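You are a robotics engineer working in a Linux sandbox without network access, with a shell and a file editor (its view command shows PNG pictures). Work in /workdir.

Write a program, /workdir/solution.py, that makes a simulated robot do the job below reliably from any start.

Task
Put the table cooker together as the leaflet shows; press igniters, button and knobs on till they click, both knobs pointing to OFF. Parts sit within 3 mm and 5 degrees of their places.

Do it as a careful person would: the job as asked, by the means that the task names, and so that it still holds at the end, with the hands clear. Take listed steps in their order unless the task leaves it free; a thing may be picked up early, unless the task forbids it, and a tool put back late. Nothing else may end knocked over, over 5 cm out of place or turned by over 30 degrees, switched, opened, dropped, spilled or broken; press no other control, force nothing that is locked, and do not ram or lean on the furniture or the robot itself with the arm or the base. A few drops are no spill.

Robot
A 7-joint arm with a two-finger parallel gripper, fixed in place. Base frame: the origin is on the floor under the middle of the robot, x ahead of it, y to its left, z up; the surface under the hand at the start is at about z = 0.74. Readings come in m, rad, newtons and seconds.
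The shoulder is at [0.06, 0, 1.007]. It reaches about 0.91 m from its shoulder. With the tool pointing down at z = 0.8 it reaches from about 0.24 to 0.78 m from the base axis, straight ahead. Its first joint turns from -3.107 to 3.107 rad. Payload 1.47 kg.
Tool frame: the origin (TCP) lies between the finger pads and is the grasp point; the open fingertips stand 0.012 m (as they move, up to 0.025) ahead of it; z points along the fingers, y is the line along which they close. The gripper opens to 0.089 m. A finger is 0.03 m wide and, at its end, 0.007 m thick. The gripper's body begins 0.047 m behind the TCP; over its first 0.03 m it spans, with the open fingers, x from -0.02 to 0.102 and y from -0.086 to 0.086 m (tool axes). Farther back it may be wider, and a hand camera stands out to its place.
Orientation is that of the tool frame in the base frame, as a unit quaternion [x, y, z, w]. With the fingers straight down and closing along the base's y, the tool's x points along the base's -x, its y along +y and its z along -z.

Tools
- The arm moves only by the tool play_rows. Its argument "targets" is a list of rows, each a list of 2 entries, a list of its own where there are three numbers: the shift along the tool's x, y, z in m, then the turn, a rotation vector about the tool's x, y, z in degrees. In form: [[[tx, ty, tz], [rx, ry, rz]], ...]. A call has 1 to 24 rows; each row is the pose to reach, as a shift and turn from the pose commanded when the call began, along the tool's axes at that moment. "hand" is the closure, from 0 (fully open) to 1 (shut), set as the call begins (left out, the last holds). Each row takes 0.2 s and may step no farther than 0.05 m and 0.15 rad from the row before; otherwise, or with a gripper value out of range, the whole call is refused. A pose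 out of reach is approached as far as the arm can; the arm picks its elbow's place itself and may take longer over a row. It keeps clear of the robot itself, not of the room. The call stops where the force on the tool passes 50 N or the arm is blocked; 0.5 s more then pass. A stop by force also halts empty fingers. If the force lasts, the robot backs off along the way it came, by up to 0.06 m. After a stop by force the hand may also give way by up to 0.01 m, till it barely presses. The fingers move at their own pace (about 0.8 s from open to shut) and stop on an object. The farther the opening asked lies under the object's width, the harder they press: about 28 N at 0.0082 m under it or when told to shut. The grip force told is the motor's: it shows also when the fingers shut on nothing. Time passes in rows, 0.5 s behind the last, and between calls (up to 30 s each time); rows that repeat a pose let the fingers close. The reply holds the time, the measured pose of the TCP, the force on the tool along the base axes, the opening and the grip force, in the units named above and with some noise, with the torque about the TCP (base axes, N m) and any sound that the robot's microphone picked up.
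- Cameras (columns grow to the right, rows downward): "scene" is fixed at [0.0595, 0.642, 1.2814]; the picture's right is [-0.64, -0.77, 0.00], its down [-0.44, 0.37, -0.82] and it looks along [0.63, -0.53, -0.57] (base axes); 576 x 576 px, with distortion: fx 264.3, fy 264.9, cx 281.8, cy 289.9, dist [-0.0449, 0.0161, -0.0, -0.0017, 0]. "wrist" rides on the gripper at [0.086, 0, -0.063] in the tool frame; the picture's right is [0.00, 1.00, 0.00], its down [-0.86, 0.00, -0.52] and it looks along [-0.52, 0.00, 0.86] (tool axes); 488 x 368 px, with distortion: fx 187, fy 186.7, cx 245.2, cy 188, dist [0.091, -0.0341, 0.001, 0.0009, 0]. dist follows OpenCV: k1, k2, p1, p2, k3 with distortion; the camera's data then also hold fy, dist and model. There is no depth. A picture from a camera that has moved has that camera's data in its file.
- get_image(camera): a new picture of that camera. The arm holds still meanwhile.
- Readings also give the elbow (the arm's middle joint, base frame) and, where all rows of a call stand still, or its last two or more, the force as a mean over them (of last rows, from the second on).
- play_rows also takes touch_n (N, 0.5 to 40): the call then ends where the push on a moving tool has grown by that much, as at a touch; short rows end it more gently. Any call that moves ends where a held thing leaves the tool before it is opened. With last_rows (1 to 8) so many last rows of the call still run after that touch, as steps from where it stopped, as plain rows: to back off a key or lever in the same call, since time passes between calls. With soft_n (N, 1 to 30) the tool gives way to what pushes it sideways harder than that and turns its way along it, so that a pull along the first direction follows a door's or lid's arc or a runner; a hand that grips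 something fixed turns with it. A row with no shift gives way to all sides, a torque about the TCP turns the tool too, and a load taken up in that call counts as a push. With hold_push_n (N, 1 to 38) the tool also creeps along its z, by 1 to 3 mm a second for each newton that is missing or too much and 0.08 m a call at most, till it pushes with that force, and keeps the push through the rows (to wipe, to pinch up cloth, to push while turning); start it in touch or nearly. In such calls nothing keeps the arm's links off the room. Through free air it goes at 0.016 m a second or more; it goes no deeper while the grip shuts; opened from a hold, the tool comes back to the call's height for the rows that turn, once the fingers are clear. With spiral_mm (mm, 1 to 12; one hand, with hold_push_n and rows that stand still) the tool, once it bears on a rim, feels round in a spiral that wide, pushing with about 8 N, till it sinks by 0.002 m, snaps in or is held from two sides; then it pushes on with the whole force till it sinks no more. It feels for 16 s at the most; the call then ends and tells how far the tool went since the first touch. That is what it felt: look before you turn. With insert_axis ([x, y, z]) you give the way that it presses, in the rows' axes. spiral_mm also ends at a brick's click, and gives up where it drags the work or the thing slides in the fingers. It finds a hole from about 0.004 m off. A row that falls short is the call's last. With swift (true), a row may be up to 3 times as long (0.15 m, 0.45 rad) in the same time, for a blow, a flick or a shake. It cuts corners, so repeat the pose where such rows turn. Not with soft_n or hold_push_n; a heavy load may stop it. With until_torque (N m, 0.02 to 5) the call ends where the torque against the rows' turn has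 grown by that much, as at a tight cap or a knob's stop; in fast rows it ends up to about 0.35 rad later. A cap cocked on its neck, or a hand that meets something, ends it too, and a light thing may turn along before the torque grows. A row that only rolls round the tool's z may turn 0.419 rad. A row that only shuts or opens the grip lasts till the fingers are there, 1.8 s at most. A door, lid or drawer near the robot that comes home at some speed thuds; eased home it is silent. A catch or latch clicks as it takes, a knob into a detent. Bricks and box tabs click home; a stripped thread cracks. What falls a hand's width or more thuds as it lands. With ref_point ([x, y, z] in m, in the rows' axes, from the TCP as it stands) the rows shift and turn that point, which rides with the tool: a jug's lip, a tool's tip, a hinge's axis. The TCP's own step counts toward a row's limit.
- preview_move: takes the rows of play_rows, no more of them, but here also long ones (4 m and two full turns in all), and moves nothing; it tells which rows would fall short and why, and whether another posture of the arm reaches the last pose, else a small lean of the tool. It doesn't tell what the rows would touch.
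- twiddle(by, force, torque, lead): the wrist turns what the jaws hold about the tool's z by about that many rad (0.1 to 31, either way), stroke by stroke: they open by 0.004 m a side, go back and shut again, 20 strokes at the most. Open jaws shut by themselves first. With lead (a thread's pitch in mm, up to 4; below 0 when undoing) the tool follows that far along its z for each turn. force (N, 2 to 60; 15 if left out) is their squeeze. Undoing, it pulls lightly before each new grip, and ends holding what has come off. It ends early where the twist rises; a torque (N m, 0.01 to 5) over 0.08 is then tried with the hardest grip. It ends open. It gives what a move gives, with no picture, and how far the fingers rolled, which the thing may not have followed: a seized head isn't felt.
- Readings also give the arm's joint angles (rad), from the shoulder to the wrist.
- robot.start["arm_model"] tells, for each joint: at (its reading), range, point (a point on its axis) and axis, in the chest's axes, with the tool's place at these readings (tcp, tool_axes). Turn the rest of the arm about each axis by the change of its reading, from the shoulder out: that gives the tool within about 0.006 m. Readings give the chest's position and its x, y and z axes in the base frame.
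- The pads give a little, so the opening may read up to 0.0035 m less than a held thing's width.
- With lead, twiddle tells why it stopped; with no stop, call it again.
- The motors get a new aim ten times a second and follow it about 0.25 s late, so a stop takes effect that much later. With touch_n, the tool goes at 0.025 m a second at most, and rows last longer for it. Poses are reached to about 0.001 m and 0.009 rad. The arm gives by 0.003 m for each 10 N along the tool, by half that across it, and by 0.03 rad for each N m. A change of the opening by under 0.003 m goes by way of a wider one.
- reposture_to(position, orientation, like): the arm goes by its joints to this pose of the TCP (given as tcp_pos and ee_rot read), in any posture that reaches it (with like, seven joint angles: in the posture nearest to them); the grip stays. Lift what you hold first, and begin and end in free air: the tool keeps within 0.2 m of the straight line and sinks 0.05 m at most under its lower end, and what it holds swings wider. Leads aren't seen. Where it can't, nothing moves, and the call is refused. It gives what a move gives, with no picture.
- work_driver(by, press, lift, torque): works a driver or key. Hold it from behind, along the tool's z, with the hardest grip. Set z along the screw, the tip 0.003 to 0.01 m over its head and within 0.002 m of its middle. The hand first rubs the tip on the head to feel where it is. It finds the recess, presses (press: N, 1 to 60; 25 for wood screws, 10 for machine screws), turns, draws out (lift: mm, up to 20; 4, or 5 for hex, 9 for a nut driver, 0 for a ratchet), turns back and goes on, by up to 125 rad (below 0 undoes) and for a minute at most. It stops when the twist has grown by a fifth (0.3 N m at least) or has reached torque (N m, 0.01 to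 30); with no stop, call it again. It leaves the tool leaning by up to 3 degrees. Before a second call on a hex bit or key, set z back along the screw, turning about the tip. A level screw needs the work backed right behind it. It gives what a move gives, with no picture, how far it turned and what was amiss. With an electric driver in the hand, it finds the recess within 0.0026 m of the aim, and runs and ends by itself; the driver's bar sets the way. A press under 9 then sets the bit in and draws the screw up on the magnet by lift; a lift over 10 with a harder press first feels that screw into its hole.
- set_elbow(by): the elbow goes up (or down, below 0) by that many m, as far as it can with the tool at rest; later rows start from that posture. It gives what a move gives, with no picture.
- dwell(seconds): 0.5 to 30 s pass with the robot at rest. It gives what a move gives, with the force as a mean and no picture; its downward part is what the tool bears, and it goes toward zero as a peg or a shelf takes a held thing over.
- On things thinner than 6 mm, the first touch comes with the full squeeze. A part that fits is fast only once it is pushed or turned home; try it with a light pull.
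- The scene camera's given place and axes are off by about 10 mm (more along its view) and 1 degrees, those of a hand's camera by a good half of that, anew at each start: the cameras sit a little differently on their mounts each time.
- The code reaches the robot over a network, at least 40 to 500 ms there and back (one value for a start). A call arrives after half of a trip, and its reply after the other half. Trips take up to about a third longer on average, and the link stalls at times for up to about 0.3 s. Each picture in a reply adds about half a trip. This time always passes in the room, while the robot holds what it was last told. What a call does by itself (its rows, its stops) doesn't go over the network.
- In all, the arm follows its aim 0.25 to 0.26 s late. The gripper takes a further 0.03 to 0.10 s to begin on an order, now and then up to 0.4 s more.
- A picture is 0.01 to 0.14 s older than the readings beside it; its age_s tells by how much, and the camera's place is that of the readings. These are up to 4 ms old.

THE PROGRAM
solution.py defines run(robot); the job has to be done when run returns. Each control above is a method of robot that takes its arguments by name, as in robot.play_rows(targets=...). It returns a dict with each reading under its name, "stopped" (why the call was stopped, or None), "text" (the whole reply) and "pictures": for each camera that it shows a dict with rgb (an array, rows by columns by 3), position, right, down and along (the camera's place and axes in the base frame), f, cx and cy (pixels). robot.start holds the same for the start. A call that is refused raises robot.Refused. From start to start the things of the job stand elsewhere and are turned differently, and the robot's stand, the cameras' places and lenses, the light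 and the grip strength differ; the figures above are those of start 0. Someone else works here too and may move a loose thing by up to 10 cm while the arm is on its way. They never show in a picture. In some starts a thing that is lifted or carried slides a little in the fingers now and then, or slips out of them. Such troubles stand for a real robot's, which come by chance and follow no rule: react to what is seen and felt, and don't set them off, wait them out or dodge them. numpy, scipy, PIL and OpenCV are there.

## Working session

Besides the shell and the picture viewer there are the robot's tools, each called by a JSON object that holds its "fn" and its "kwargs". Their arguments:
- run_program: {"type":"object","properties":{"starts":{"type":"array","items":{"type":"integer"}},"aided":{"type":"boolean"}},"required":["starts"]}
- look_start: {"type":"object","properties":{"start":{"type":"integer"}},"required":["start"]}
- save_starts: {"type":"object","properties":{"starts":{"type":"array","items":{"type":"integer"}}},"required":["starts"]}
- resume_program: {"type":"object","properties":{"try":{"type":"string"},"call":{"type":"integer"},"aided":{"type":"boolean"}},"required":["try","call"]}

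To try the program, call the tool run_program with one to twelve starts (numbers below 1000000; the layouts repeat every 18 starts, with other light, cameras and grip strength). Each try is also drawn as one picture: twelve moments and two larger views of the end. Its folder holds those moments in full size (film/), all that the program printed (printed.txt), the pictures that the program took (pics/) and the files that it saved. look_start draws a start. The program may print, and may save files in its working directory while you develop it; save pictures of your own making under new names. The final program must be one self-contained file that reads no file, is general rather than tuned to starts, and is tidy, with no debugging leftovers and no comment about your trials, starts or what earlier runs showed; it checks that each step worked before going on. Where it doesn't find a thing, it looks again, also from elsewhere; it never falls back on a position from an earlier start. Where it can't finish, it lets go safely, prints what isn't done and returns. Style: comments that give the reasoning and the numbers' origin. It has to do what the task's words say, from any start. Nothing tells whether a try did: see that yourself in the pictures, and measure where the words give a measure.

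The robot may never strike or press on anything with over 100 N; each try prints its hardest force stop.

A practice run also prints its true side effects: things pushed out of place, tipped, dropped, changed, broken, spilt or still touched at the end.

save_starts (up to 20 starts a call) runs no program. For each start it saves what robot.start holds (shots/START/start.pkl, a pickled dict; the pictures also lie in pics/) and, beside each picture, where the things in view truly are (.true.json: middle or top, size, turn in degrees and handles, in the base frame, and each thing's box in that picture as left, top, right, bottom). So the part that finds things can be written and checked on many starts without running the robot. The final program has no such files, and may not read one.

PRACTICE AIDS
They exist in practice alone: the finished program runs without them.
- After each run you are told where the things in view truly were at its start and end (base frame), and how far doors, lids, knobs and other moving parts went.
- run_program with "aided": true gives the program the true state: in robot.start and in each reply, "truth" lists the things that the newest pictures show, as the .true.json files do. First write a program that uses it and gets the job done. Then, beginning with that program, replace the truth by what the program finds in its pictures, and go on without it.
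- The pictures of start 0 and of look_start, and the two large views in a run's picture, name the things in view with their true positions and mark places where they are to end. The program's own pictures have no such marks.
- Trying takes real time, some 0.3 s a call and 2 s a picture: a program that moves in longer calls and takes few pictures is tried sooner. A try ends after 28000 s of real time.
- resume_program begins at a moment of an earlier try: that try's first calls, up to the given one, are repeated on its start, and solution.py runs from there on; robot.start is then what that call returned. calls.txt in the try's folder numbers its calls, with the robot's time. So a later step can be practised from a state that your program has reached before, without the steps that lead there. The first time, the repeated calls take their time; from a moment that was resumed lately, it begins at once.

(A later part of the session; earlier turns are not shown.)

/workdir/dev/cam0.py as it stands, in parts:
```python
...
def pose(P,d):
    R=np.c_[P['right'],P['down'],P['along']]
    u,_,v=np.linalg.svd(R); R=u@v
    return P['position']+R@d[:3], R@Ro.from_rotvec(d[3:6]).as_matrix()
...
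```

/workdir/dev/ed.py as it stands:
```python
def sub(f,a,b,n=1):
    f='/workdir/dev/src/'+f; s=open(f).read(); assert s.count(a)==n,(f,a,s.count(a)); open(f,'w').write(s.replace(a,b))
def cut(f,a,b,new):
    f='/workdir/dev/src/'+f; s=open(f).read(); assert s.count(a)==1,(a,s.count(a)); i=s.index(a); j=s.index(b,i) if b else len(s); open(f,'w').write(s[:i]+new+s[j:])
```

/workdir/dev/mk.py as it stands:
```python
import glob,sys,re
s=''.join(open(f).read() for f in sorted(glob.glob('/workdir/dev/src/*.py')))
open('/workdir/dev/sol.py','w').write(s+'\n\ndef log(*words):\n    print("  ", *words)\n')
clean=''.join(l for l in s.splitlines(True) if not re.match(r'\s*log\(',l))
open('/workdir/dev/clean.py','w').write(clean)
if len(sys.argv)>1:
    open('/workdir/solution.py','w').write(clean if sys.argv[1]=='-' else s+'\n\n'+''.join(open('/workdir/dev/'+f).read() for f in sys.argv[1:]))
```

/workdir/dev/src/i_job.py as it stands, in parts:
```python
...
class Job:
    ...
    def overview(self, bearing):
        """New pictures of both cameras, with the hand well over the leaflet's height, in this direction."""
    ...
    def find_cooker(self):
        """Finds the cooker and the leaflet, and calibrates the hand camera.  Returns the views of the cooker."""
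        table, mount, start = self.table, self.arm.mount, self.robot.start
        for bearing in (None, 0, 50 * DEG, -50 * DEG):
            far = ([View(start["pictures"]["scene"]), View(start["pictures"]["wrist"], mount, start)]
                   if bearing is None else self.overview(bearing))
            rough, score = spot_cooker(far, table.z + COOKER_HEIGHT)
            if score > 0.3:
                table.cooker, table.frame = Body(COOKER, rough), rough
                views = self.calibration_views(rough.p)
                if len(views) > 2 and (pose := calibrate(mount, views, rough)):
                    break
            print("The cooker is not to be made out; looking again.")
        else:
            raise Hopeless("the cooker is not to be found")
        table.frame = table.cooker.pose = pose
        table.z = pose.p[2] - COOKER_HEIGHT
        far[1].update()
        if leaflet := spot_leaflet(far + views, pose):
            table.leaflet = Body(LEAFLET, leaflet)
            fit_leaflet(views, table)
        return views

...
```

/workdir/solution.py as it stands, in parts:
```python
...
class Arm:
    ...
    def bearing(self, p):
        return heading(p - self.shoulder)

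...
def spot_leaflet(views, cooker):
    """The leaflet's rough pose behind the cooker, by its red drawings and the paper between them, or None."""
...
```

{"fn": "run_program", "kwargs": {"starts": [84,87,89], "aided": true}}

```text
start 84: the program ran to its end; ended at 250 s after 116 calls; force stops 0; side effects: none; picture: runs/020_start84/film.png
truly, at the start (base frame, m): table cooker middle [0.505, 0.134, 0.774], turned -90.0 degrees; drip ring middle [0.621, 0.585, 0.754], turned 154.0 degrees; large burner body middle [0.729, 0.442, 0.753], turned -178.0 degrees; large flame crown middle [0.502, 0.543, 0.754], turned -87.0 degrees; large flame cap middle [0.467, 0.364, 0.754], turned -90.0 degrees; pan support middle [0.379, 0.496, 0.769], turned 14.0 degrees; drip ring middle [0.574, -0.318, 0.753], turned 167.0 degrees; small burner body middle [0.607, -0.07, 0.761], turned -90.0 degrees; small flame crown middle [0.317, -0.183, 0.753], turned 111.0 degrees; small flame cap middle [0.404, -0.179, 0.754], turned -57.0 degrees; pan support middle [0.4, -0.316, 0.765], turned -23.0 degrees; igniter middle [0.605, 0.43, 0.758], turned -3.0 degrees; gas knob middle [0.344, 0.366, 0.759], turned -108.0 degrees; igniter middle [0.315, 0.098, 0.75], turned 118.0 degrees; gas knob middle [0.761, -0.134, 0.751], turned -42.0 degrees; spark button middle [0.347, 0.204, 0.747], turned -120.0 degrees
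truly, at the end (base frame, m): table cooker middle [0.505, 0.134, 0.774], turned -90.0 degrees; drip ring middle [0.621, 0.585, 0.754], turned 154.0 degrees; large burner body middle [0.729, 0.442, 0.753], turned -178.0 degrees; large flame crown middle [0.502, 0.543, 0.754], turned -87.0 degrees; large flame cap middle [0.467, 0.364, 0.754], turned -90.0 degrees; pan support middle [0.379, 0.496, 0.769], turned 14.0 degrees; drip ring middle [0.574, -0.318, 0.753], turned 167.0 degrees; small burner body middle [0.607, -0.07, 0.761], turned -90.0 degrees; small flame crown middle [0.317, -0.183, 0.753], turned 111.0 degrees; small flame cap middle [0.404, -0.179, 0.754], turned -57.0 degrees; pan support middle [0.4, -0.316, 0.765], turned -23.0 degrees; igniter middle [0.491, 0.049, 0.797], turned -48.0 degrees; gas knob middle [0.344, 0.366, 0.759], turned -108.0 degrees; igniter middle [0.491, 0.219, 0.797], turned 105.0 degrees; gas knob middle [0.761, -0.134, 0.751], turned -42.0 degrees; spark button middle [0.347, 0.204, 0.747], turned -120.0 degrees
The cooker is not to be made out; looking again.
rss 258
left igniter: the cooker was no longer where it had been seen
The cooker is assembled.
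calls 116 time 249.5 368 cpu 86

start 87: the program ran to its end; ended at 248 s after 121 calls; force stops 0; side effects: none; picture: runs/020_start87/film.png
truly, at the start (base frame, m): table cooker middle [0.455, 0.034, 0.774], turned -90.0 degrees; drip ring middle [0.58, 0.467, 0.754], turned 168.0 degrees; large burner body middle [0.504, 0.259, 0.761], turned 146.0 degrees; large flame crown middle [0.72, 0.311, 0.746], turned -104.0 degrees; large flame cap middle [0.417, 0.264, 0.754], turned -90.0 degrees; pan support middle [0.335, 0.407, 0.769], turned -169.0 degrees; drip ring middle [0.558, -0.422, 0.753], turned 129.0 degrees; small burner body middle [0.593, -0.228, 0.761], turned -14.0 degrees; small flame crown middle [0.712, -0.287, 0.746], turned -50.0 degrees; small flame cap middle [0.421, -0.214, 0.754], turned -91.0 degrees; pan support middle [0.388, -0.352, 0.769], turned 4.0 degrees; gas knob middle [0.257, 0.081, 0.751], turned 15.0 degrees; igniter middle [0.31, -0.029, 0.75], turned -173.0 degrees; gas knob middle [0.322, -0.181, 0.759], turned -42.0 degrees; spark button middle [0.285, 0.023, 0.747], turned 72.0 degrees; yellow prep board middle [0.445, -0.281, 0.747], turned -90.0 degrees
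truly, at the end (base frame, m): table cooker middle [0.455, 0.034, 0.774], turned -90.0 degrees; drip ring middle [0.58, 0.467, 0.754], turned 168.0 degrees; large burner body middle [0.504, 0.259, 0.761], turned 146.0 degrees; large flame crown middle [0.72, 0.311, 0.746], turned -104.0 degrees; large flame cap middle [0.417, 0.264, 0.754], turned -90.0 degrees; pan support middle [0.335, 0.407, 0.769], turned -169.0 degrees; drip ring middle [0.558, -0.422, 0.753], turned 129.0 degrees; small burner body middle [0.593, -0.228, 0.761], turned -14.0 degrees; small flame crown middle [0.712, -0.287, 0.746], turned -50.0 degrees; small flame cap middle [0.421, -0.214, 0.754], turned -91.0 degrees; pan support middle [0.388, -0.352, 0.769], turned 4.0 degrees; igniter middle [0.441, 0.119, 0.797], turned -86.0 degrees; gas knob middle [0.257, 0.081, 0.751], turned 15.0 degrees; igniter middle [0.441, -0.051, 0.797], turned -158.0 degrees; gas knob middle [0.322, -0.181, 0.759], turned -42.0 degrees; spark button middle [0.285, 0.023, 0.747], turned 72.0 degrees
The cooker is not to be made out; looking again.
rss 261
left igniter: the cooker was no longer where it had been seen
The cooker is assembled.
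calls 121 time 247.6 375 cpu 94

start 89: the program ran to its end; ended at 256 s after 113 calls; force stops 0; side effects: none; picture: runs/020_start89/film.png
truly, at the start (base frame, m): table cooker middle [0.275, -0.368, 0.774], turned -135.0 degrees; drip ring middle [0.593, -0.17, 0.754], turned -135.0 degrees; large burner body middle [0.528, -0.296, 0.761], turned -135.0 degrees; large flame crown middle [0.692, -0.309, 0.746], turned 81.0 degrees; large flame cap middle [0.302, -0.066, 0.751], turned 120.0 degrees; pan support middle [0.459, 0.039, 0.765], turned 164.0 degrees; drip ring middle [0.102, -0.724, 0.754], turned 151.0 degrees; small burner body middle [0.078, -0.595, 0.761], turned -112.0 degrees; small flame crown middle [0.173, -0.588, 0.754], turned 12.0 degrees; small flame cap middle [-0.001, -0.365, 0.747], turned -41.0 degrees; pan support middle [-0.075, -0.584, 0.769], turned 148.0 degrees; igniter middle [0.179, -0.231, 0.75], turned 62.0 degrees; gas knob middle [0.506, -0.241, 0.759], turned 58.0 degrees; gas knob middle [0.069, -0.344, 0.751], turned -24.0 degrees; spark button middle [0.144, -0.255, 0.747], turned 21.0 degrees; table cooker leaflet middle [0.481, -0.574, 0.873], turned -136.0 degrees
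truly, at the end (base frame, m): table cooker middle [0.275, -0.368, 0.774], turned -135.0 degrees; drip ring middle [0.593, -0.17, 0.754], turned -135.0 degrees; large burner body middle [0.528, -0.296, 0.761], turned -135.0 degrees; large flame crown middle [0.692, -0.309, 0.746], turned 81.0 degrees; large flame cap middle [0.302, -0.066, 0.751], turned 120.0 degrees; pan support middle [0.459, 0.039, 0.765], turned 164.0 degrees; drip ring middle [0.102, -0.724, 0.754], turned 151.0 degrees; small burner body middle [0.078, -0.595, 0.761], turned -112.0 degrees; small flame crown middle [0.173, -0.588, 0.754], turned 12.0 degrees; small flame cap middle [-0.001, -0.365, 0.747], turned -41.0 degrees; pan support middle [-0.075, -0.584, 0.769], turned 148.0 degrees; igniter middle [0.326, -0.299, 0.797], turned 77.0 degrees; gas knob middle [0.506, -0.241, 0.759], turned 58.0 degrees; igniter middle [0.205, -0.419, 0.797], turned -8.0 degrees; gas knob middle [0.069, -0.344, 0.751], turned -24.0 degrees; spark button middle [0.144, -0.255, 0.747], turned 21.0 degrees
The cooker is not to be made out; looking again.
rss 261
The cooker is assembled.
calls 113 time 255.8 378 cpu 88
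```

```bash
cd /workdir/dev; cat > /tmp/p1.py <<'E'
from ed import *
sub('i_job.py','''        if leaflet := spot_leaflet(far + views, pose):
''','''        leaflet = spot_leaflet(far + views, pose) or spot_leaflet(self.overview(self.arm.bearing(pose.p)) + views, pose)
        if leaflet:
''')
E
PYTHONPATH=. python3 /tmp/p1.py; python3 mk.py -; cd ..; awk 'length>120{print FNR": "length}' solution.py; python3 -c "import solution"; rm -rf __pycache__; grep -n -i -E "log\(|open\(|pickle|truth|debug|start [0-9]|trial|earlier" solution.py | grep -v "np.log" ; wc -l solution.py; awk '/^# -+ the job/{f=1} f' solution.py | sed -n 1,135p
```

```text
2289 solution.py
# -------------------------------------------------------------------- the job

# Turn, forward lean and sideways lean (degrees) of the hand for the calibration's views.
CALIBRATION_VIEWS = (150, 0, 0), (90, 25, 0), (30, 0, 20), (-30, 30, 0), (-90, 0, -20), (-150, 0, 0)
# What the survey looks at (mm, cooker's frame); each view covers about 0.2 m all round.
SURVEY_SPOTS = ((230, 350), (40, 330), (-130, 380), (-160, 190), (-160, 0),
                (-160, -190), (-130, -380), (40, -330), (230, -350))
ATTEMPTS = 10


class Job:
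    def __init__(self, robot):
        self.robot, self.arm, self.table = robot, Arm(robot), Table()
        self.mover = Mover(self.arm, self.table)
        self.planner = Planner(self.mover)
        self.seats, self.hold_width = leaflet_steps(), None

    # ---- looking

    def overview(self, bearing):
        """New pictures of both cameras, with the hand well over the leaflet's height, in this direction."""
        arm, z = self.arm, self.table.z + 0.42
        high = Pose(0.42 * level(bearing) + z * UP, hand_down(bearing, -0.5 * level(bearing + np.pi / 2)))
        with suppress(NoWay):
            arm.follow(arm.rows_to(self.mover.lifted(arm.pose, z)))
            arm.follow(arm.rows_to(high))
        return [arm.look_scene(), arm.look()]

    def calibration_views(self, target):
        arm, views = self.arm, []
        side = -np.sign(arm.angles[6]) or 1  # the hand begins on the side that it is already turned to
        for swing, pitch, sway in np.array(CALIBRATION_VIEWS) * DEG:
            yaw = arm.bearing(target) + side * swing
            R = hand_down(yaw, sway * level(yaw) - pitch * level(yaw + np.pi / 2))
            with suppress(NoWay):
                self.mover.travel(Pose(target - R @ (np.array([-0.08, 0, 0.225]) + arm.mount.camera.p), R))
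                views.append(arm.look())
        return views

    def find_cooker(self):
        """Finds the cooker and the leaflet, and calibrates the hand camera.  Returns the views of the cooker."""
        table, mount, start = self.table, self.arm.mount, self.robot.start
        for bearing in (None, 0, 50 * DEG, -50 * DEG):
            far = ([View(start["pictures"]["scene"]), View(start["pictures"]["wrist"], mount, start)]
                   if bearing is None else self.overview(bearing))
            rough, score = spot_cooker(far, table.z + COOKER_HEIGHT)
            if score > 0.3:
                table.cooker, table.frame = Body(COOKER, rough), rough
                views = self.calibration_views(rough.p)
                if len(views) > 2 and (pose := calibrate(mount, views, rough)):
                    break
            print("The cooker is not to be made out; looking again.")
        else:
            raise Hopeless("the cooker is not to be found")
        table.frame = table.cooker.pose = pose
        table.z = pose.p[2] - COOKER_HEIGHT
        far[1].update()
        leaflet = spot_leaflet(far + views, pose) or spot_leaflet(self.overview(self.arm.bearing(pose.p)) + views, pose)
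        if leaflet:
            table.leaflet = Body(LEAFLET, leaflet)
            fit_leaflet(views, table)
        return views

    def survey(self, more_views=(), offset=(0, 0), missing=None):
        """Looks over the whole table and notes the boards and every loose part.  A missing kind is also
        sought as if it had fallen; that finds much that isn't there, so each find gets a close look."""
        table, cooker = self.table, self.table.cooker.pose
        spots = [cooker(np.array([x + offset[0], y + offset[1] * np.sign(y), -50]) * MM) for x, y in SURVEY_SPOTS]
        if norm(spots[-1] - self.arm.pose.p) < norm(spots[0] - self.arm.pose.p):
            spots.reverse()
        views = [view for view in (self.mover.look_at(spot, 0.25) for spot in spots) if view]
        if not views:
            raise NoWay("the arm can't get over the table")
        if table.grey is None:
            table.grey = table_grey(views, table)
        if table.leaflet:
            fit_leaflet([*views, *more_views], table)
        table.boards = list(find_boards(views, table))
        table.parts = [part for part in table.parts if part.seat]
        area = cooker(grid(0.31, 0.56, 2.5 * MM) + [0.06, 0, -0.045])
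        table.parts += sightings(self.wanted(), [*views, *more_views], table, area, table.screens())
        if missing and not any(part.score > SURE for part in self.loose(missing)):
            fallen = sightings([missing], views, table, area, table.screens(), 8, fallen=True)
            known = [part for part in table.parts if part.kind is missing]
            for part in [part for part in fallen if not any(map(part.overlaps, known))][:3]:
                if self.inspect(part):
                    break

    def loose(self, kind):
        return [part for part in self.table.parts if part.kind is kind and not part.seat]

    def wanted(self):
        return [kind for kind in KINDS if any(seat.kind is kind and not seat.part for seat in self.seats)]

    def search_around(self, point, span):
        """Takes a new look at the loose parts around a point, where something is not as it was."""
        table = self.table
        point = np.array([*point[:2], table.z + 0.015])
        views = self.mover.close_ups(point, 0.24)
        if views:
            table.parts = [part for part in table.parts
                           if part.seat or np.abs(part.pose.p - point)[:2].max() > span - 0.01]
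            area = point + grid(span, span, 2.5 * MM)
            table.parts += sightings(self.wanted(), views, table, area, table.screens(), 1)

    def search_fallen(self, kind, point, span):
        """Looks around a point for a part that may lie in any way.  Notes it and returns it, or None."""
        table = self.table
        point = np.array([*point[:2], table.heights(point[None], [table.cooker])[0] + 0.01])
        views = self.mover.close_ups(point, 0.13 + span + kind.shape.radius / 2)
        area = point + grid(span, span, 1.5 * MM if span < 0.03 else 2.5 * MM)
        found = sightings([kind], views, table, area, table.screens(), 8, fallen=True) if views else []
        found = [part for part in found if not any(other.kind is kind and norm(other.middle - part.middle) < 8 * MM
                                                   for other in table.parts)]
        if found and (found[0].score > 0.33 or span > 0.03):
            found[0].inspected = span < 0.03
            table.parts.append(found[0])
            return found[0]
        return None

    def inspect(self, part):
        """Looks at a doubtful part closely; returns what is really there, or None."""
        self.table.parts = [other for other in self.table.parts if other is not part]
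        return self.search_fallen(part.kind, part.middle, 0.026 if part.kind.disc else 0.018)

    def locate(self, seat):
        """A loose part for this seat.  If none is known, the table is surveyed again, from other places."""
        def merit(part):
            on_cooker = part.middle[2] > self.table.z + 0.04  # there it is in the way
            return on_cooker + min(part.score, 0.5) - 0.1 * norm(part.pose.p - self.seat_pose(seat).p)

        for offset in ((0, 0), (50, 40), (-30, -60), None):
            while loose := self.loose(seat.kind):
                part = max(loose, key=merit)
                if part.inspected or part.score > SURE and part.kind is not IGNITER and part.pose.tilt < 25 * DEG:
```

{"fn": "run_program", "kwargs": {"starts": [102,103,104,105,106,107,114,115,119]}}

```text
start 102: the program ran to its end; ended at 702 s after 259 calls; force stops 0; side effects: ringcooker burner0 on the floor; picture: runs/021_start102/film.png
truly, at the start (base frame, m): table cooker middle [0.505, 0.134, 0.774], turned -90.0 degrees; drip ring middle [0.621, 0.585, 0.754], turned 154.0 degrees; large burner body middle [0.729, 0.442, 0.753], turned -178.0 degrees; large flame crown middle [0.502, 0.543, 0.754], turned -88.0 degrees; large flame cap middle [0.467, 0.364, 0.754], turned -90.0 degrees; pan support middle [0.379, 0.496, 0.769], turned 13.0 degrees; drip ring middle [0.574, -0.319, 0.753], turned 167.0 degrees; small burner body middle [0.607, -0.07, 0.761], turned -90.0 degrees; small flame crown middle [0.317, -0.183, 0.753], turned 111.0 degrees; small flame cap middle [0.404, -0.179, 0.754], turned -57.0 degrees; pan support middle [0.4, -0.317, 0.765], turned -23.0 degrees; igniter middle [0.605, 0.43, 0.758], turned -3.0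 degrees; gas knob middle [0.344, 0.366, 0.759], turned -108.0 degrees; igniter middle [0.315, 0.098, 0.75], turned 118.0 degrees; gas knob middle [0.761, -0.134, 0.751], turned -42.0 degrees; spark button middle [0.348, 0.204, 0.747], turned -120.0 degrees
truly, at the end (base frame, m): table cooker middle [0.505, 0.134, 0.774], turned -90.0 degrees; drip ring middle [0.519, 0.05, 0.795], turned 117.0 degrees; large burner body middle [0.121, 0.267, 0.021], turned -84.0 degrees; large flame cap middle [0.467, 0.364, 0.754], turned -90.0 degrees; pan support middle [0.379, 0.496, 0.769], turned 14.0 degrees; drip ring middle [0.521, 0.219, 0.795], turned -133.0 degrees; small burner body middle [0.607, -0.07, 0.761], turned -90.0 degrees; small flame crown middle [0.317, -0.183, 0.753], turned 111.0 degrees; small flame cap middle [0.404, -0.179, 0.754], turned -57.0 degrees; pan support middle [0.4, -0.317, 0.765], turned -23.0 degrees; igniter middle [0.491, 0.049, 0.797], turned -48.0 degrees; gas knob middle [0.344, 0.366, 0.759], turned -108.0 degrees; igniter middle [0.491, 0.219, 0.797], turned 104.0 degrees; gas knob middle [0.761, -0.134, 0.751], turned -42.0 degrees; spark button middle [0.348, 0.204, 0.747], turned -120.0 degrees; yellow prep board middle [0.495, -0.181, 0.747], turned -90.0 degrees
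right drip ring: it slipped out of the fingers
large burner body: it slipped out of the fingers
large burner body: each look showed it differently
large burner body: each look showed it differently
large burner body: the robot refused a move (it found no way there; nothing moved)
large burner body: the robot refused a move (it found no way there; nothing moved)
large burner body: the robot refused a move (it found no way there; nothing moved)
large burner body: the robot refused a move (it found no way there; nothing moved)
large burner body: the robot refused a move (it found no way there; nothing moved)
large burner body: the robot refused a move (it found no way there; nothing moved)
Stopping: 10 attempts at the large burner body have failed
Not done: large burner body, small burner body, large flame crown, small flame crown, large flame cap, small flame cap, left pan support, right pan support, left gas knob, right gas knob, spark button.

start 103: the program ran to its end; ended at 630 s after 387 calls; force stops 0; side effects: none; picture: runs/021_start103/film.png
truly, at the start (base frame, m): table cooker middle [0.505, 0.234, 0.774], turned -90.0 degrees; drip ring middle [0.644, 0.639, 0.754], turned -51.0 degrees; large burner body middle [0.659, 0.499, 0.761], turned 154.0 degrees; large flame crown middle [0.553, 0.464, 0.754], turned -90.0 degrees; large flame cap middle [0.467, 0.464, 0.754], turned -90.0 degrees; pan support middle [0.387, 0.632, 0.769], turned 151.0 degrees; drip ring middle [0.661, -0.2, 0.752], turned -131.0 degrees; small burner body middle [0.632, -0.078, 0.761], turned -89.0 degrees; small flame crown middle [0.76, -0.056, 0.746], turned -140.0 degrees; small flame cap middle [0.325, 0.078, 0.746], turned -37.0 degrees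; pan support middle [0.427, -0.153, 0.769], turned -94.0 degrees; igniter middle [0.384, 0.488, 0.758], turned -34.0 degrees; gas knob middle [0.307, 0.359, 0.751], turned -179.0 degrees; igniter middle [0.314, -0.19, 0.75], turned 178.0 degrees; gas knob middle [0.348, 0.188, 0.751], turned 66.0 degrees; spark button middle [0.328, 0.238, 0.747], turned -74.0 degrees
truly, at the end (base frame, m): table cooker middle [0.505, 0.234, 0.774], turned -90.0 degrees; drip ring middle [0.52, 0.32, 0.795], turned -47.0 degrees; large burner body middle [0.52, 0.32, 0.799], turned 137.0 degrees; large flame crown middle [0.521, 0.32, 0.814], turned -105.0 degrees; large flame cap middle [0.521, 0.319, 0.82], turned -105.0 degrees; pan support middle [0.52, 0.319, 0.813], turned 90.0 degrees; drip ring middle [0.519, 0.148, 0.795], turned -87.0 degrees; small burner body middle [0.52, 0.149, 0.799], turned -55.0 degrees; small flame crown middle [0.52, 0.148, 0.814], turned -84.0 degrees; small flame cap middle [0.52, 0.147, 0.82], turned 24.0 degrees; pan support middle [0.521, 0.15, 0.813], turned -90.0 degrees; igniter middle [0.491, 0.319, 0.797], turned -95.0 degrees; gas knob middle [0.416, 0.319, 0.811], turned -90.0 degrees; gas knob middle [0.416, 0.149, 0.811], turned -90.0 degrees; spark button middle [0.416, 0.234, 0.808], turned -74.0 degrees; table cooker leaflet middle [0.802, 0.224, 0.873], turned -88.0 degrees
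small flame crown: there is no clear way for the arm
The cooker is assembled.

start 104: the program ran to its end; ended at 725 s after 394 calls; force stops 0; side effects: none; picture: runs/021_start104/film.png
truly, at the start (base frame, m): table cooker middle [0.455, 0.134, 0.774], turned -90.0 degrees; drip ring middle [0.54, 0.499, 0.754], turned -90.0 degrees; large burner body middle [0.683, 0.392, 0.753], turned -27.0 degrees; large flame crown middle [0.663, 0.516, 0.746], turned 71.0 degrees; large flame cap middle [0.49, 0.363, 0.754], turned -25.0 degrees; pan support middle [0.31, 0.582, 0.765], turned -153.0 degrees; drip ring middle [0.62, -0.28, 0.753], turned 95.0 degrees; small burner body middle [0.689, -0.171, 0.753], turned -105.0 degrees; small flame crown middle [0.369, -0.173, 0.754], turned 36.0 degrees; small flame cap middle [0.57, -0.122, 0.754], turned 28.0 degrees; pan support middle [0.392, -0.297, 0.769], turned -83.0 degrees; igniter middle [0.28, 0.11, 0.75], turned 112.0 degrees; gas knob middle [0.571, 0.39, 0.759], turned 64.0 degrees; igniter middle [0.258, -0.193, 0.75], turned 143.0 degrees; gas knob middle [0.275, -0.041, 0.756], turned -12.0 degrees; spark button middle [0.325, -0.089, 0.755], turned 14.0 degrees
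truly, at the end (base frame, m): table cooker middle [0.455, 0.134, 0.774], turned -90.0 degrees; drip ring middle [0.47, 0.218, 0.795], turned -105.0 degrees; large burner body middle [0.47, 0.219, 0.799], turned 3.0 degrees; large flame crown middle [0.471, 0.219, 0.814], turned 86.0 degrees; large flame cap middle [0.471, 0.219, 0.82], turned -40.0 degrees; pan support middle [0.47, 0.22, 0.813], turned 180.0 degrees; drip ring middle [0.469, 0.049, 0.795], turned 125.0 degrees; small burner body middle [0.47, 0.049, 0.799], turned -90.0 degrees; small flame crown middle [0.469, 0.049, 0.814], turned 66.0 degrees; small flame cap middle [0.469, 0.049, 0.82], turned 41.0 degrees; pan support middle [0.47, 0.048, 0.813], turned 0.0 degrees; igniter middle [0.441, 0.219, 0.797], turned 80.0 degrees; gas knob middle [0.365, 0.219, 0.811], turned -90.0 degrees; gas knob middle [0.366, 0.049, 0.811], turned -90.0 degrees; spark button middle [0.366, 0.134, 0.808], turned 58.0 degrees; table cooker leaflet middle [0.754, 0.114, 0.873], turned -85.0 degrees
The cooker is assembled.

start 105: the program ran to its end; ended at 997 s after 500 calls; force stops 0; side effects: none; picture: runs/021_start105/film.png
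truly, at the start (base frame, m): table cooker middle [0.455, 0.034, 0.774], turned -90.0 degrees; drip ring middle [0.58, 0.467, 0.754], turned 168.0 degrees; large burner body middle [0.504, 0.259, 0.761], turned 146.0 degrees; large flame crown middle [0.72, 0.311, 0.746], turned -104.0 degrees; large flame cap middle [0.417, 0.264, 0.754], turned -90.0 degrees; pan support middle [0.335, 0.407, 0.769], turned -169.0 degrees; drip ring middle [0.558, -0.422, 0.753], turned 129.0 degrees; small burner body middle [0.593, -0.228, 0.761], turned -14.0 degrees; small flame crown middle [0.712, -0.287, 0.746], turned -50.0 degrees; small flame cap middle [0.421, -0.214, 0.754], turned -91.0 degrees; pan support middle [0.388, -0.352, 0.769], turned 4.0 degrees; igniter middle [0.245, 0.294, 0.75], turned -70.0 degrees; gas knob middle [0.257, 0.081, 0.751], turned 15.0 degrees; igniter middle [0.31, -0.029, 0.75], turned -173.0 degrees; gas knob middle [0.322, -0.181, 0.759], turned -42.0 degrees; spark button middle [0.285, 0.023, 0.747], turned 72.0 degrees
truly, at the end (base frame, m): table cooker middle [0.455, 0.034, 0.774], turned -90.0 degrees; drip ring middle [0.469, 0.12, 0.795], turned 121.0 degrees; large burner body middle [0.47, 0.119, 0.799], turned 91.0 degrees; large flame crown middle [0.47, 0.119, 0.814], turned -122.0 degrees; large flame cap middle [0.47, 0.12, 0.82], turned -174.0 degrees; pan support middle [0.471, 0.12, 0.813], turned 90.0 degrees; drip ring middle [0.47, -0.05, 0.795], turned 174.0 degrees; small burner body middle [0.47, -0.051, 0.799], turned 17.0 degrees; small flame crown middle [0.471, -0.051, 0.814], turned 85.0 degrees; small flame cap middle [0.472, -0.051, 0.82], turned -61.0 degrees; pan support middle [0.471, -0.05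, 0.813], turned 90.0 degrees; igniter middle [0.441, -0.051, 0.797], turned -158.0 degrees; gas knob middle [0.366, 0.119, 0.811], turned -90.0 degrees; igniter middle [0.441, 0.119, 0.797], turned -173.0 degrees; gas knob middle [0.366, -0.051, 0.811], turned -90.0 degrees; spark button middle [0.366, 0.034, 0.808], turned 72.0 degrees
left drip ring: it slipped out of the fingers
large burner body: it slipped out of the fingers
large flame cap: it slipped out of the fingers
large flame cap: it has slid in the fingers
The cooker is assembled.

start 106: the program ran to its end; ended at 626 s after 368 calls; force stops 0; side effects: none; picture: runs/021_start106/film.png
truly, at the start (base frame, m): table cooker middle [0.333, 0.452, 0.774], turned -45.0 degrees; drip ring middle [0.109, 0.808, 0.754], turned -33.0 degrees; large burner body middle [0.26, 0.74, 0.761], turned -121.0 degrees; large flame crown middle [0.199, 0.692, 0.754], turned 98.0 degrees; large flame cap middle [0.144, 0.588, 0.754], turned -45.0 degrees; pan support middle [-0.02, 0.672, 0.769], turned 52.0 degrees; drip ring middle [0.676, 0.283, 0.754], turned 146.0 degrees; small burner body middle [0.586, 0.38, 0.761], turned -45.0 degrees; small flame crown middle [0.499, 0.311, 0.754], turned -156.0 degrees; small flame cap middle [0.704, 0.41, 0.746], turned -57.0 degrees; pan support middle [0.564, 0.122, 0.769], turned 15.0 degrees; igniter middle [-0.078, 0.564, 0.75], turned -135.0 degrees; gas knob middle [0.211, 0.327, 0.751], turned -72.0 degrees; igniter middle [0.402, 0.248, 0.758], turned -120.0 degrees; gas knob middle [0.293, 0.268, 0.751], turned 18.0 degrees; spark button middle [0.483, 0.003, 0.747], turned 127.0 degrees
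truly, at the end (base frame, m): table cooker middle [0.333, 0.452, 0.774], turned -45.0 degrees; drip ring middle [0.285, 0.523, 0.795], turned -34.0 degrees; large burner body middle [0.283, 0.523, 0.799], turned -136.0 degrees; large flame crown middle [0.283, 0.523, 0.814], turned 83.0 degrees; large flame cap middle [0.283, 0.524, 0.82], turned -75.0 degrees; pan support middle [0.283, 0.523, 0.813], turned 45.0 degrees; drip ring middle [0.404, 0.402, 0.795], turned 176.0 degrees; small burner body middle [0.404, 0.403, 0.799], turned -30.0 degrees; small flame crown middle [0.403, 0.403, 0.814], turned -96.0 degrees; small flame cap middle [0.403, 0.403, 0.82], turned -56.0 degrees; pan support middle [0.404, 0.402, 0.813], turned 45.0 degrees; gas knob middle [0.21, 0.449, 0.811], turned -45.0 degrees; gas knob middle [0.33, 0.329, 0.811], turned -45.0 degrees; spark button middle [0.27, 0.389, 0.808], turned 157.0 degrees; table cooker leaflet middle [0.527, 0.646, 0.873], turned -45.0 degrees; yellow prep board middle [0.549, 0.222, 0.747], turned -45.0 degrees
The cooker is assembled.

start 107: the program ran to its end; ended at 669 s after 392 calls; force stops 0; side effects: none; picture: runs/021_start107/film.png
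truly, at the start (base frame, m): table cooker middle [0.275, -0.368, 0.774], turned -135.0 degrees; drip ring middle [0.593, -0.171, 0.754], turned -135.0 degrees; large burner body middle [0.528, -0.296, 0.761], turned -135.0 degrees; large flame crown middle [0.692, -0.309, 0.746], turned 81.0 degrees; large flame cap middle [0.302, -0.066, 0.751], turned 120.0 degrees; pan support middle [0.459, 0.039, 0.765], turned 164.0 degrees; drip ring middle [0.102, -0.724, 0.754], turned 151.0 degrees; small burner body middle [0.078, -0.595, 0.761], turned -112.0 degrees; small flame crown middle [0.173, -0.588, 0.754], turned 12.0 degrees; small flame cap middle [-0.001, -0.365, 0.747], turned -41.0 degrees; pan support middle [-0.075, -0.584, 0.769], turned 148.0 degrees; igniter middle [0.179, -0.231, 0.75], turned 62.0 degrees; gas knob middle [0.506, -0.241, 0.759], turned 58.0 degrees; igniter middle [0.16, -0.201, 0.75], turned -22.0 degrees; gas knob middle [0.069, -0.344, 0.751], turned -24.0 degrees; spark button middle [0.144, -0.255, 0.747], turned 21.0 degrees
truly, at the end (base frame, m): table cooker middle [0.275, -0.368, 0.774], turned -135.0 degrees; drip ring middle [0.346, -0.32, 0.795], turned -166.0 degrees; large burner body middle [0.346, -0.319, 0.799], turned -148.0 degrees; large flame crown middle [0.346, -0.32, 0.814], turned 61.0 degrees; large flame cap middle [0.346, -0.32, 0.82], turned 120.0 degrees; pan support middle [0.346, -0.32, 0.813], turned 135.0 degrees; drip ring middle [0.224, -0.439, 0.795], turned 135.0 degrees; small flame crown middle [0.224, -0.439, 0.814], turned 28.0 degrees; small flame cap middle [0.224, -0.439, 0.82], turned -40.0 degrees; pan support middle [0.225, -0.44, 0.813], turned -135.0 degrees; igniter middle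 [0.325, -0.299, 0.797], turned 76.0 degrees; gas knob middle [0.152, -0.365, 0.811], turned -135.0 degrees; igniter middle [0.205, -0.419, 0.797], turned -7.0 degrees; gas knob middle [0.272, -0.245, 0.811], turned -134.0 degrees; spark button middle [0.212, -0.305, 0.808], turned 21.0 degrees; table cooker leaflet middle [0.481, -0.574, 0.873], turned -136.0 degrees
right drip ring: it slipped out of the fingers
The cooker is assembled.

start 114: the program ran to its end; ended at 960 s after 506 calls; force stops 0; side effects: none; picture: runs/021_start114/film.png
truly, at the start (base frame, m): table cooker middle [0.455, -0.166, 0.774], turned -90.0 degrees; drip ring middle [0.54, 0.199, 0.754], turned -90.0 degrees; large burner body middle [0.579, 0.038, 0.761], turned -87.0 degrees; large flame crown middle [0.72, 0.194, 0.746], turned -51.0 degrees; large flame cap middle [0.263, 0.069, 0.752], turned -162.0 degrees; pan support middle [0.354, 0.24, 0.769], turned 10.0 degrees; drip ring middle [0.531, -0.571, 0.754], turned 113.0 degrees; small burner body middle [0.751, -0.406, 0.753], turned -150.0 degrees; small flame crown middle [0.286, -0.27, 0.746], turned -98.0 degrees; small flame cap middle [0.272, -0.191, 0.746], turned 53.0 degrees; pan support middle [0.36, -0.531, 0.769], turned -78.0 degrees; igniter middle [0.507, 0.292, 0.745], turned -175.0 degrees; gas knob middle [0.405, 0.098, 0.759], turned -45.0 degrees; igniter middle [0.385, -0.371, 0.758], turned -7.0 degrees; gas knob middle [0.469, -0.375, 0.759], turned 151.0 degrees; spark button middle [0.409, -0.407, 0.755], turned 109.0 degrees
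truly, at the end (base frame, m): table cooker middle [0.455, -0.166, 0.774], turned -90.0 degrees; drip ring middle [0.47, -0.08, 0.795], turned -121.0 degrees; large burner body middle [0.47, -0.081, 0.799], turned -103.0 degrees; large flame crown middle [0.47, -0.081, 0.814], turned -81.0 degrees; large flame cap middle [0.47, -0.08, 0.82], turned 152.0 degrees; pan support middle [0.47, -0.081, 0.813], turned 0.0 degrees; drip ring middle [0.469, -0.251, 0.795], turned -142.0 degrees; small burner body middle [0.47, -0.25, 0.799], turned 164.0 degrees; small flame crown middle [0.47, -0.25, 0.814], turned -113.0 degrees; small flame cap middle [0.47, -0.25, 0.82], turned 68.0 degrees; pan support middle [0.471, -0.25, 0.813], turned 0.0 degrees; igniter middle [0.441, -0.251, 0.797], turned -8.0 degrees; gas knob middle [0.366, -0.081, 0.811], turned -91.0 degrees; gas knob middle [0.366, -0.251, 0.811], turned -90.0 degrees; spark button middle [0.366, -0.166, 0.808], turned 127.0 degrees; yellow prep board middle [0.445, -0.481, 0.747], turned -90.0 degrees
right igniter: the fingers closed to 0 mm instead of 10 mm
No loose igniter is known; looking over the table again.
The cooker is assembled.

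start 115: the program ran to its end; ended at 152 s after 69 calls; force stops 0; side effects: none; picture: runs/021_start115/film.png
truly, at the start (base frame, m): table cooker middle [0.368, 0.416, 0.774], turned -45.0 degrees; drip ring middle [0.11, 0.746, 0.754], turned -174.0 degrees; large burner body middle [0.149, 0.341, 0.753], turned 153.0 degrees; large flame crown middle [0.219, 0.621, 0.754], turned -151.0 degrees; large flame cap middle [0.117, 0.523, 0.754], turned 135.0 degrees; pan support middle [-0.02, 0.597, 0.765], turned 35.0 degrees; drip ring middle [0.745, 0.159, 0.754], turned 146.0 degrees; small burner body middle [0.721, 0.38, 0.753], turned 55.0 degrees; small flame crown middle [0.343, 0.204, 0.746], turned -125.0 degrees; small flame cap middle [0.482, 0.195, 0.754], turned 46.0 degrees; pan support middle [0.581, 0.053, 0.769], turned 67.0 degrees; gas knob middle [0.065, 0.44, 0.755], turned 32.0 degrees; igniter middle [0.239, 0.301, 0.75], turned -61.0 degrees; gas knob middle [0.558, 0.296, 0.759], turned 172.0 degrees; spark button middle [0.3, 0.244, 0.747], turned 166.0 degrees; yellow prep board middle [0.584, 0.187, 0.747], turned -45.0 degrees
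truly, at the end (base frame, m): table cooker middle [0.368, 0.416, 0.774], turned -45.0 degrees; drip ring middle [0.11, 0.746, 0.754], turned -174.0 degrees; large burner body middle [0.149, 0.341, 0.753], turned 153.0 degrees; large flame crown middle [0.219, 0.621, 0.754], turned -151.0 degrees; large flame cap middle [0.117, 0.523, 0.754], turned 135.0 degrees; pan support middle [-0.02, 0.597, 0.765], turned 35.0 degrees; drip ring middle [0.745, 0.159, 0.754], turned 146.0 degrees; small burner body middle [0.721, 0.38, 0.753], turned 55.0 degrees; small flame crown middle [0.343, 0.204, 0.746], turned -125.0 degrees; small flame cap middle [0.482, 0.195, 0.754], turned 46.0 degrees; pan support middle [0.581, 0.053, 0.769], turned 67.0 degrees; gas knob middle [0.065, 0.44, 0.755], turned 32.0 degrees; igniter middle [0.239, 0.301, 0.75], turned -61.0 degrees; gas knob middle [0.558, 0.296, 0.759], turned 172.0 degrees; spark button middle [0.3, 0.244, 0.747], turned 166.0 degrees; table cooker leaflet middle [0.563, 0.626, 0.873], turned -42.0 degrees
The cooker is not to be made out; looking again.
The cooker is not to be made out; looking again.
The cooker is not to be made out; looking again.
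The cooker is not to be made out; looking again.
Stopping: the cooker is not to be found
Not done: left igniter, right igniter, left drip ring, right drip ring, large burner body, small burner body, large flame crown, small flame crown, large flame cap, small flame cap, left pan support, right pan support, left gas knob, right gas knob, spark button.

start 119: the program ran to its end; ended at 1223 s after 457 calls; force stops 0; side effects: none; picture: runs/021_start119/film.png
truly, at the start (base frame, m): table cooker middle [0.505, 0.234, 0.774], turned -90.0 degrees; drip ring middle [0.626, 0.605, 0.754], turned 124.0 degrees; large burner body middle [0.648, 0.482, 0.761], turned -106.0 degrees; large flame crown middle [0.553, 0.464, 0.754], turned -90.0 degrees; large flame cap middle [0.467, 0.464, 0.754], turned -90.0 degrees; pan support middle [0.401, 0.699, 0.765], turned 162.0 degrees; drip ring middle [0.675, -0.166, 0.754], turned -26.0 degrees; small burner body middle [0.598, -0.041, 0.761], turned 13.0 degrees; small flame crown middle [0.329, 0.196, 0.746], turned -167.0 degrees; small flame cap middle [0.54, -0.035, 0.754], turned 97.0 degrees; pan support middle [0.441, -0.15, 0.769], turned 177.0 degrees; igniter middle [0.526, 0.69, 0.745], turned -5.0 degrees; gas knob middle [0.322, 0.357, 0.751], turned -78.0 degrees; gas knob middle [0.333, -0.188, 0.759], turned -120.0 degrees; spark button middle [0.343, 0.274, 0.747], turned 118.0 degrees
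truly, at the end (base frame, m): table cooker middle [0.505, 0.234, 0.774], turned -90.0 degrees; drip ring middle [0.626, 0.605, 0.754], turned 124.0 degrees; large burner body middle [0.648, 0.482, 0.761], turned -106.0 degrees; large flame crown middle [0.553, 0.464, 0.754], turned -90.0 degrees; large flame cap middle [0.467, 0.464, 0.754], turned -90.0 degrees; pan support middle [0.401, 0.699, 0.765], turned 162.0 degrees; drip ring middle [0.675, -0.166, 0.754], turned -26.0 degrees; small burner body middle [0.598, -0.041, 0.761], turned 13.0 degrees; small flame crown middle [0.329, 0.196, 0.746], turned -167.0 degrees; small flame cap middle [0.54, -0.035, 0.754], turned 97.0 degrees; pan support middle [0.441, -0.15, 0.769], turned 177.0 degrees; igniter middle [0.418, 0.413, 0.75], turned 124.0 degrees; gas knob middle [0.322, 0.357, 0.751], turned -78.0 degrees; gas knob middle [0.333, -0.188, 0.759], turned -120.0 degrees; spark button middle [0.343, 0.274, 0.747], turned 118.0 degrees; yellow prep board middle [0.494, -0.093, 0.747], turned -90.0 degrees
No loose igniter is known; looking over the table again.
right igniter: the fingers closed to 0 mm instead of 10 mm
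No loose igniter is known; looking over the table again.
right igniter: the fingers closed to 0 mm instead of 10 mm
No loose igniter is known; looking over the table again.
right igniter: the fingers closed to 0 mm instead of 10 mm
No loose igniter is known; looking over the table again.
right igniter: the fingers closed to 0 mm instead of 10 mm
No loose igniter is known; looking over the table again.
right igniter: the fingers closed to 0 mm instead of 10 mm
No loose igniter is known; looking over the table again.
right igniter: the fingers closed to 0 mm instead of 10 mm
No loose igniter is known; looking over the table again.
right igniter: the fingers closed to 0 mm instead of 10 mm
No loose igniter is known; looking over the table again.
right igniter: the fingers closed to 0 mm instead of 10 mm
Stopping: 10 attempts at the right igniter have failed
Not done: right igniter, left drip ring, right drip ring, large burner body, small burner body, large flame crown, small flame crown, large flame cap, small flame cap, left pan support, right pan support, left gas knob, right gas knob, spark button.
```

View /workdir/runs/021_start115/film.png

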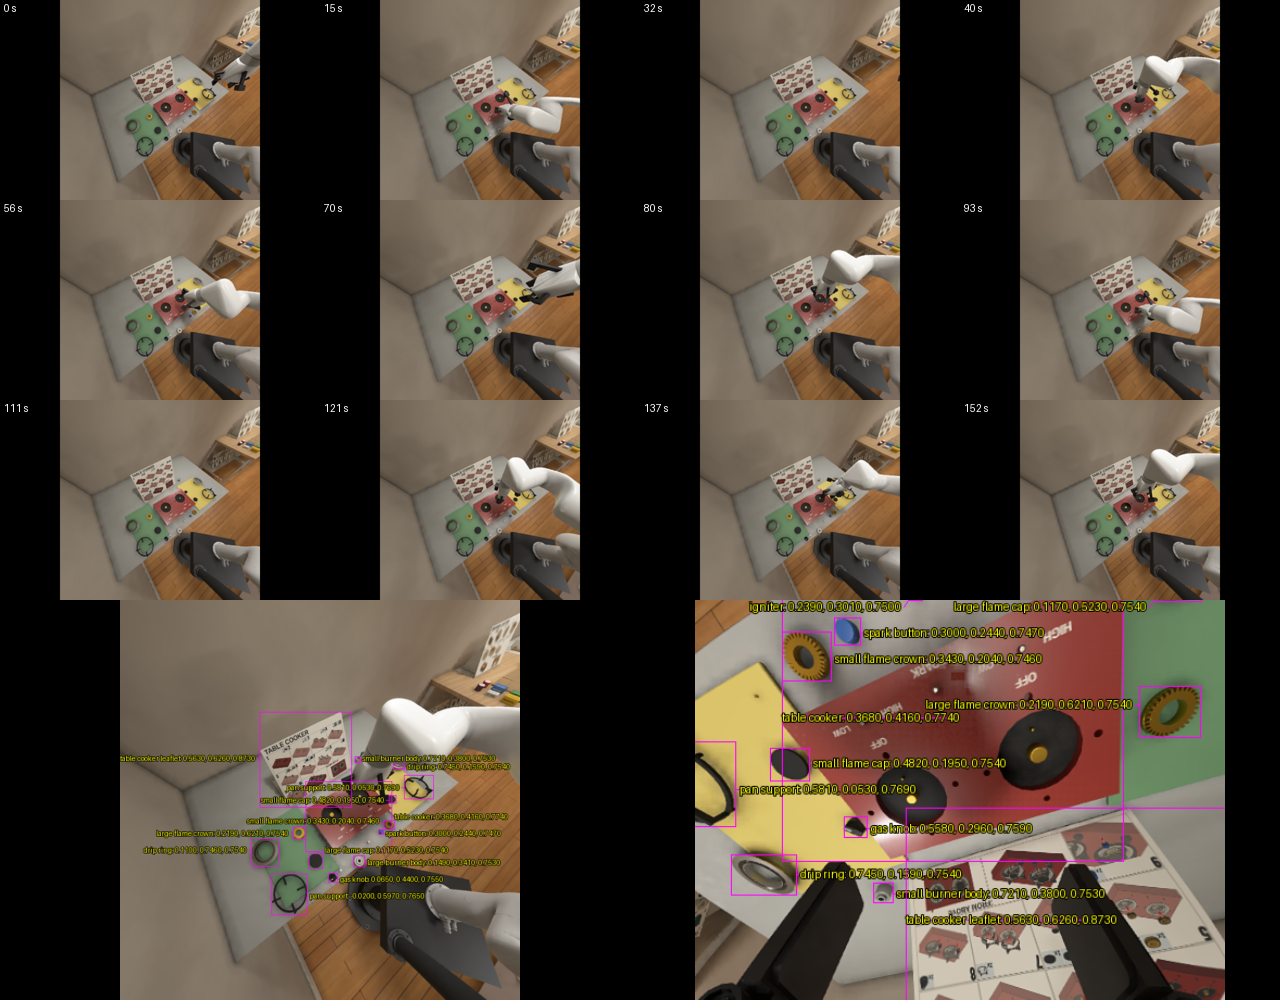

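```bash
cd /workdir/runs; ls 021_start115/pics | head -80 | tr '\n' ' '; cat 021_start115/pics/$(ls 021_start115/pics | grep wrist.json | sed -n 2p) | tr -d ' \n' | cut -c1-900; echo; cat 021_start115/calls.txt | awk '{printf "%s:%s:%s ", $1,$2,$4}' | cut -c1-1800; cat /workdir/dev/sheet.py
```

```text
000_scene.json 000_scene.png 000_wrist.json 000_wrist.png 002_wrist.json 002_wrist.png 005_wrist.json 005_wrist.png 007_wrist.json 007_wrist.png 010_wrist.json 010_wrist.png 012_wrist.json 012_wrist.png 015_wrist.json 015_wrist.png 019_scene.json 019_scene.png 020_wrist.json 020_wrist.png 024_wrist.json 024_wrist.png 026_wrist.json 026_wrist.png 030_wrist.json 030_wrist.png 032_wrist.json 032_wrist.png 035_wrist.json 035_wrist.png 037_wrist.json 037_wrist.png 043_scene.json 043_scene.png 044_wrist.json 044_wrist.png 049_wrist.json 049_wrist.png 052_wrist.json 052_wrist.png 054_wrist.json 054_wrist.png 057_wrist.json 057_wrist.png 059_wrist.json 059_wrist.png 062_wrist.json 062_wrist.png 066_scene.json 066_scene.png 067_wrist.json 067_wrist.png 071_wrist.json 071_wrist.png 076_wrist.json 076_wrist.png 079_wrist.json 079_wrist.png 081_wrist.json 081_wrist.png 083_wrist.json 083_wrist.png 086_wrist.json 086_wrist.png {"position":[0.2861,0.3752,1.0233],"right":[-0.4009,0.9161,0.0036],"down":[0.7855,0.3418,0.5159],"along":[0.4714,0.2097,-0.8566],"f":187.0,"cx":245.2,"cy":188.0,"fy":186.7,"dist":[0.091,-0.0341,0.001,0.0009,0],"model":"radial","age_s":0.019}

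1:3.8:play_rows 2:3.9:get_image 3:7.5:play_rows 4:7.7:get_image 5:10.8:play_rows 6:11.0:get_image 7:15.2:play_rows 8:15.3:get_image 9:19.5:play_rows 10:19.6:get_image 11:23.0:play_rows 12:23.1:get_image 13:27.5:play_rows 14:32.0:play_rows 15:32.1:get_image 16:32.4:get_image 17:35.6:set_elbow 18:40.3:play_rows 19:40.4:get_image 20:44.0:play_rows 21:44.1:get_image 22:45.3:set_elbow 23:49.4:play_rows 24:49.5:get_image 25:52.9:play_rows 26:53.0:get_image 27:56.4:play_rows 28:56.5:get_image 29:59.9:play_rows 30:60.1:get_image 31:64.3:play_rows 32:69.8:play_rows 33:71.2:play_rows 34:71.5:get_image 35:71.8:get_image 36:74.7:set_elbow 37:80.2:play_rows 38:81.7:play_rows 39:81.8:get_image 40:85.4:play_rows 41:85.5:get_image 42:88.7:play_rows 43:88.9:get_image 44:93.1:play_rows 45:93.2:get_image 46:97.4:play_rows 47:97.5:get_image 48:100.9:play_rows 49:101.1:get_image 50:105.5:play_rows 51:110.7:play_rows 52:110.8:get_image 53:111.1:get_image 54:115.1:set_elbow 55:121.4:play_rows 56:121.5:get_image 57:126.9:play_rows 58:128.5:reposture_to 59:132.8:play_rows 60:133.0:get_image 61:137.2:play_rows 62:137.3:get_image 63:140.7:play_rows 64:140.8:get_image 65:144.2:play_rows 66:144.3:get_image 67:147.7:play_rows 68:147.8:get_image 69:151.8:play_rows 
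import pickle, cv2, numpy as np, sys
P=pickle.load(open(sys.argv[1]+'/rec.pkl','rb'))['rec']
idx=eval(sys.argv[2]) if len(sys.argv)>2 else range(len(P))
idx=[i for i in idx if i<len(P)]
cols=int(sys.argv[3]) if len(sys.argv)>3 else 4
I=[]
for i in idx:
    im=(255*(P[i]['rgb'][...,::-1]/255.)**0.75).astype('u1').copy()
    if im.shape[0]!=368: im=cv2.resize(im,(368,368)); im=np.pad(im,((0,0),(0,120),(0,0)))
    cv2.putText(im,f"{i} {P[i].get('tag','')}",(5,20),0,0.6,(255,0,255),2); I.append(im)
while len(I)%cols: I.append(0*I[0])
cv2.imwrite('/workdir/view/a.png',np.vstack([np.hstack(I[r:r+cols]) for r in range(0,len(I),cols)]))
```

{"fn": "save_starts", "kwargs": {"starts": [115,119,102]}}

```text
shots/115: start.pkl, pics/000_scene.true.json, pics/000_wrist.true.json
shots/119: start.pkl, pics/000_scene.true.json, pics/000_wrist.true.json
shots/102: start.pkl, pics/000_scene.true.json, pics/000_wrist.true.json
```

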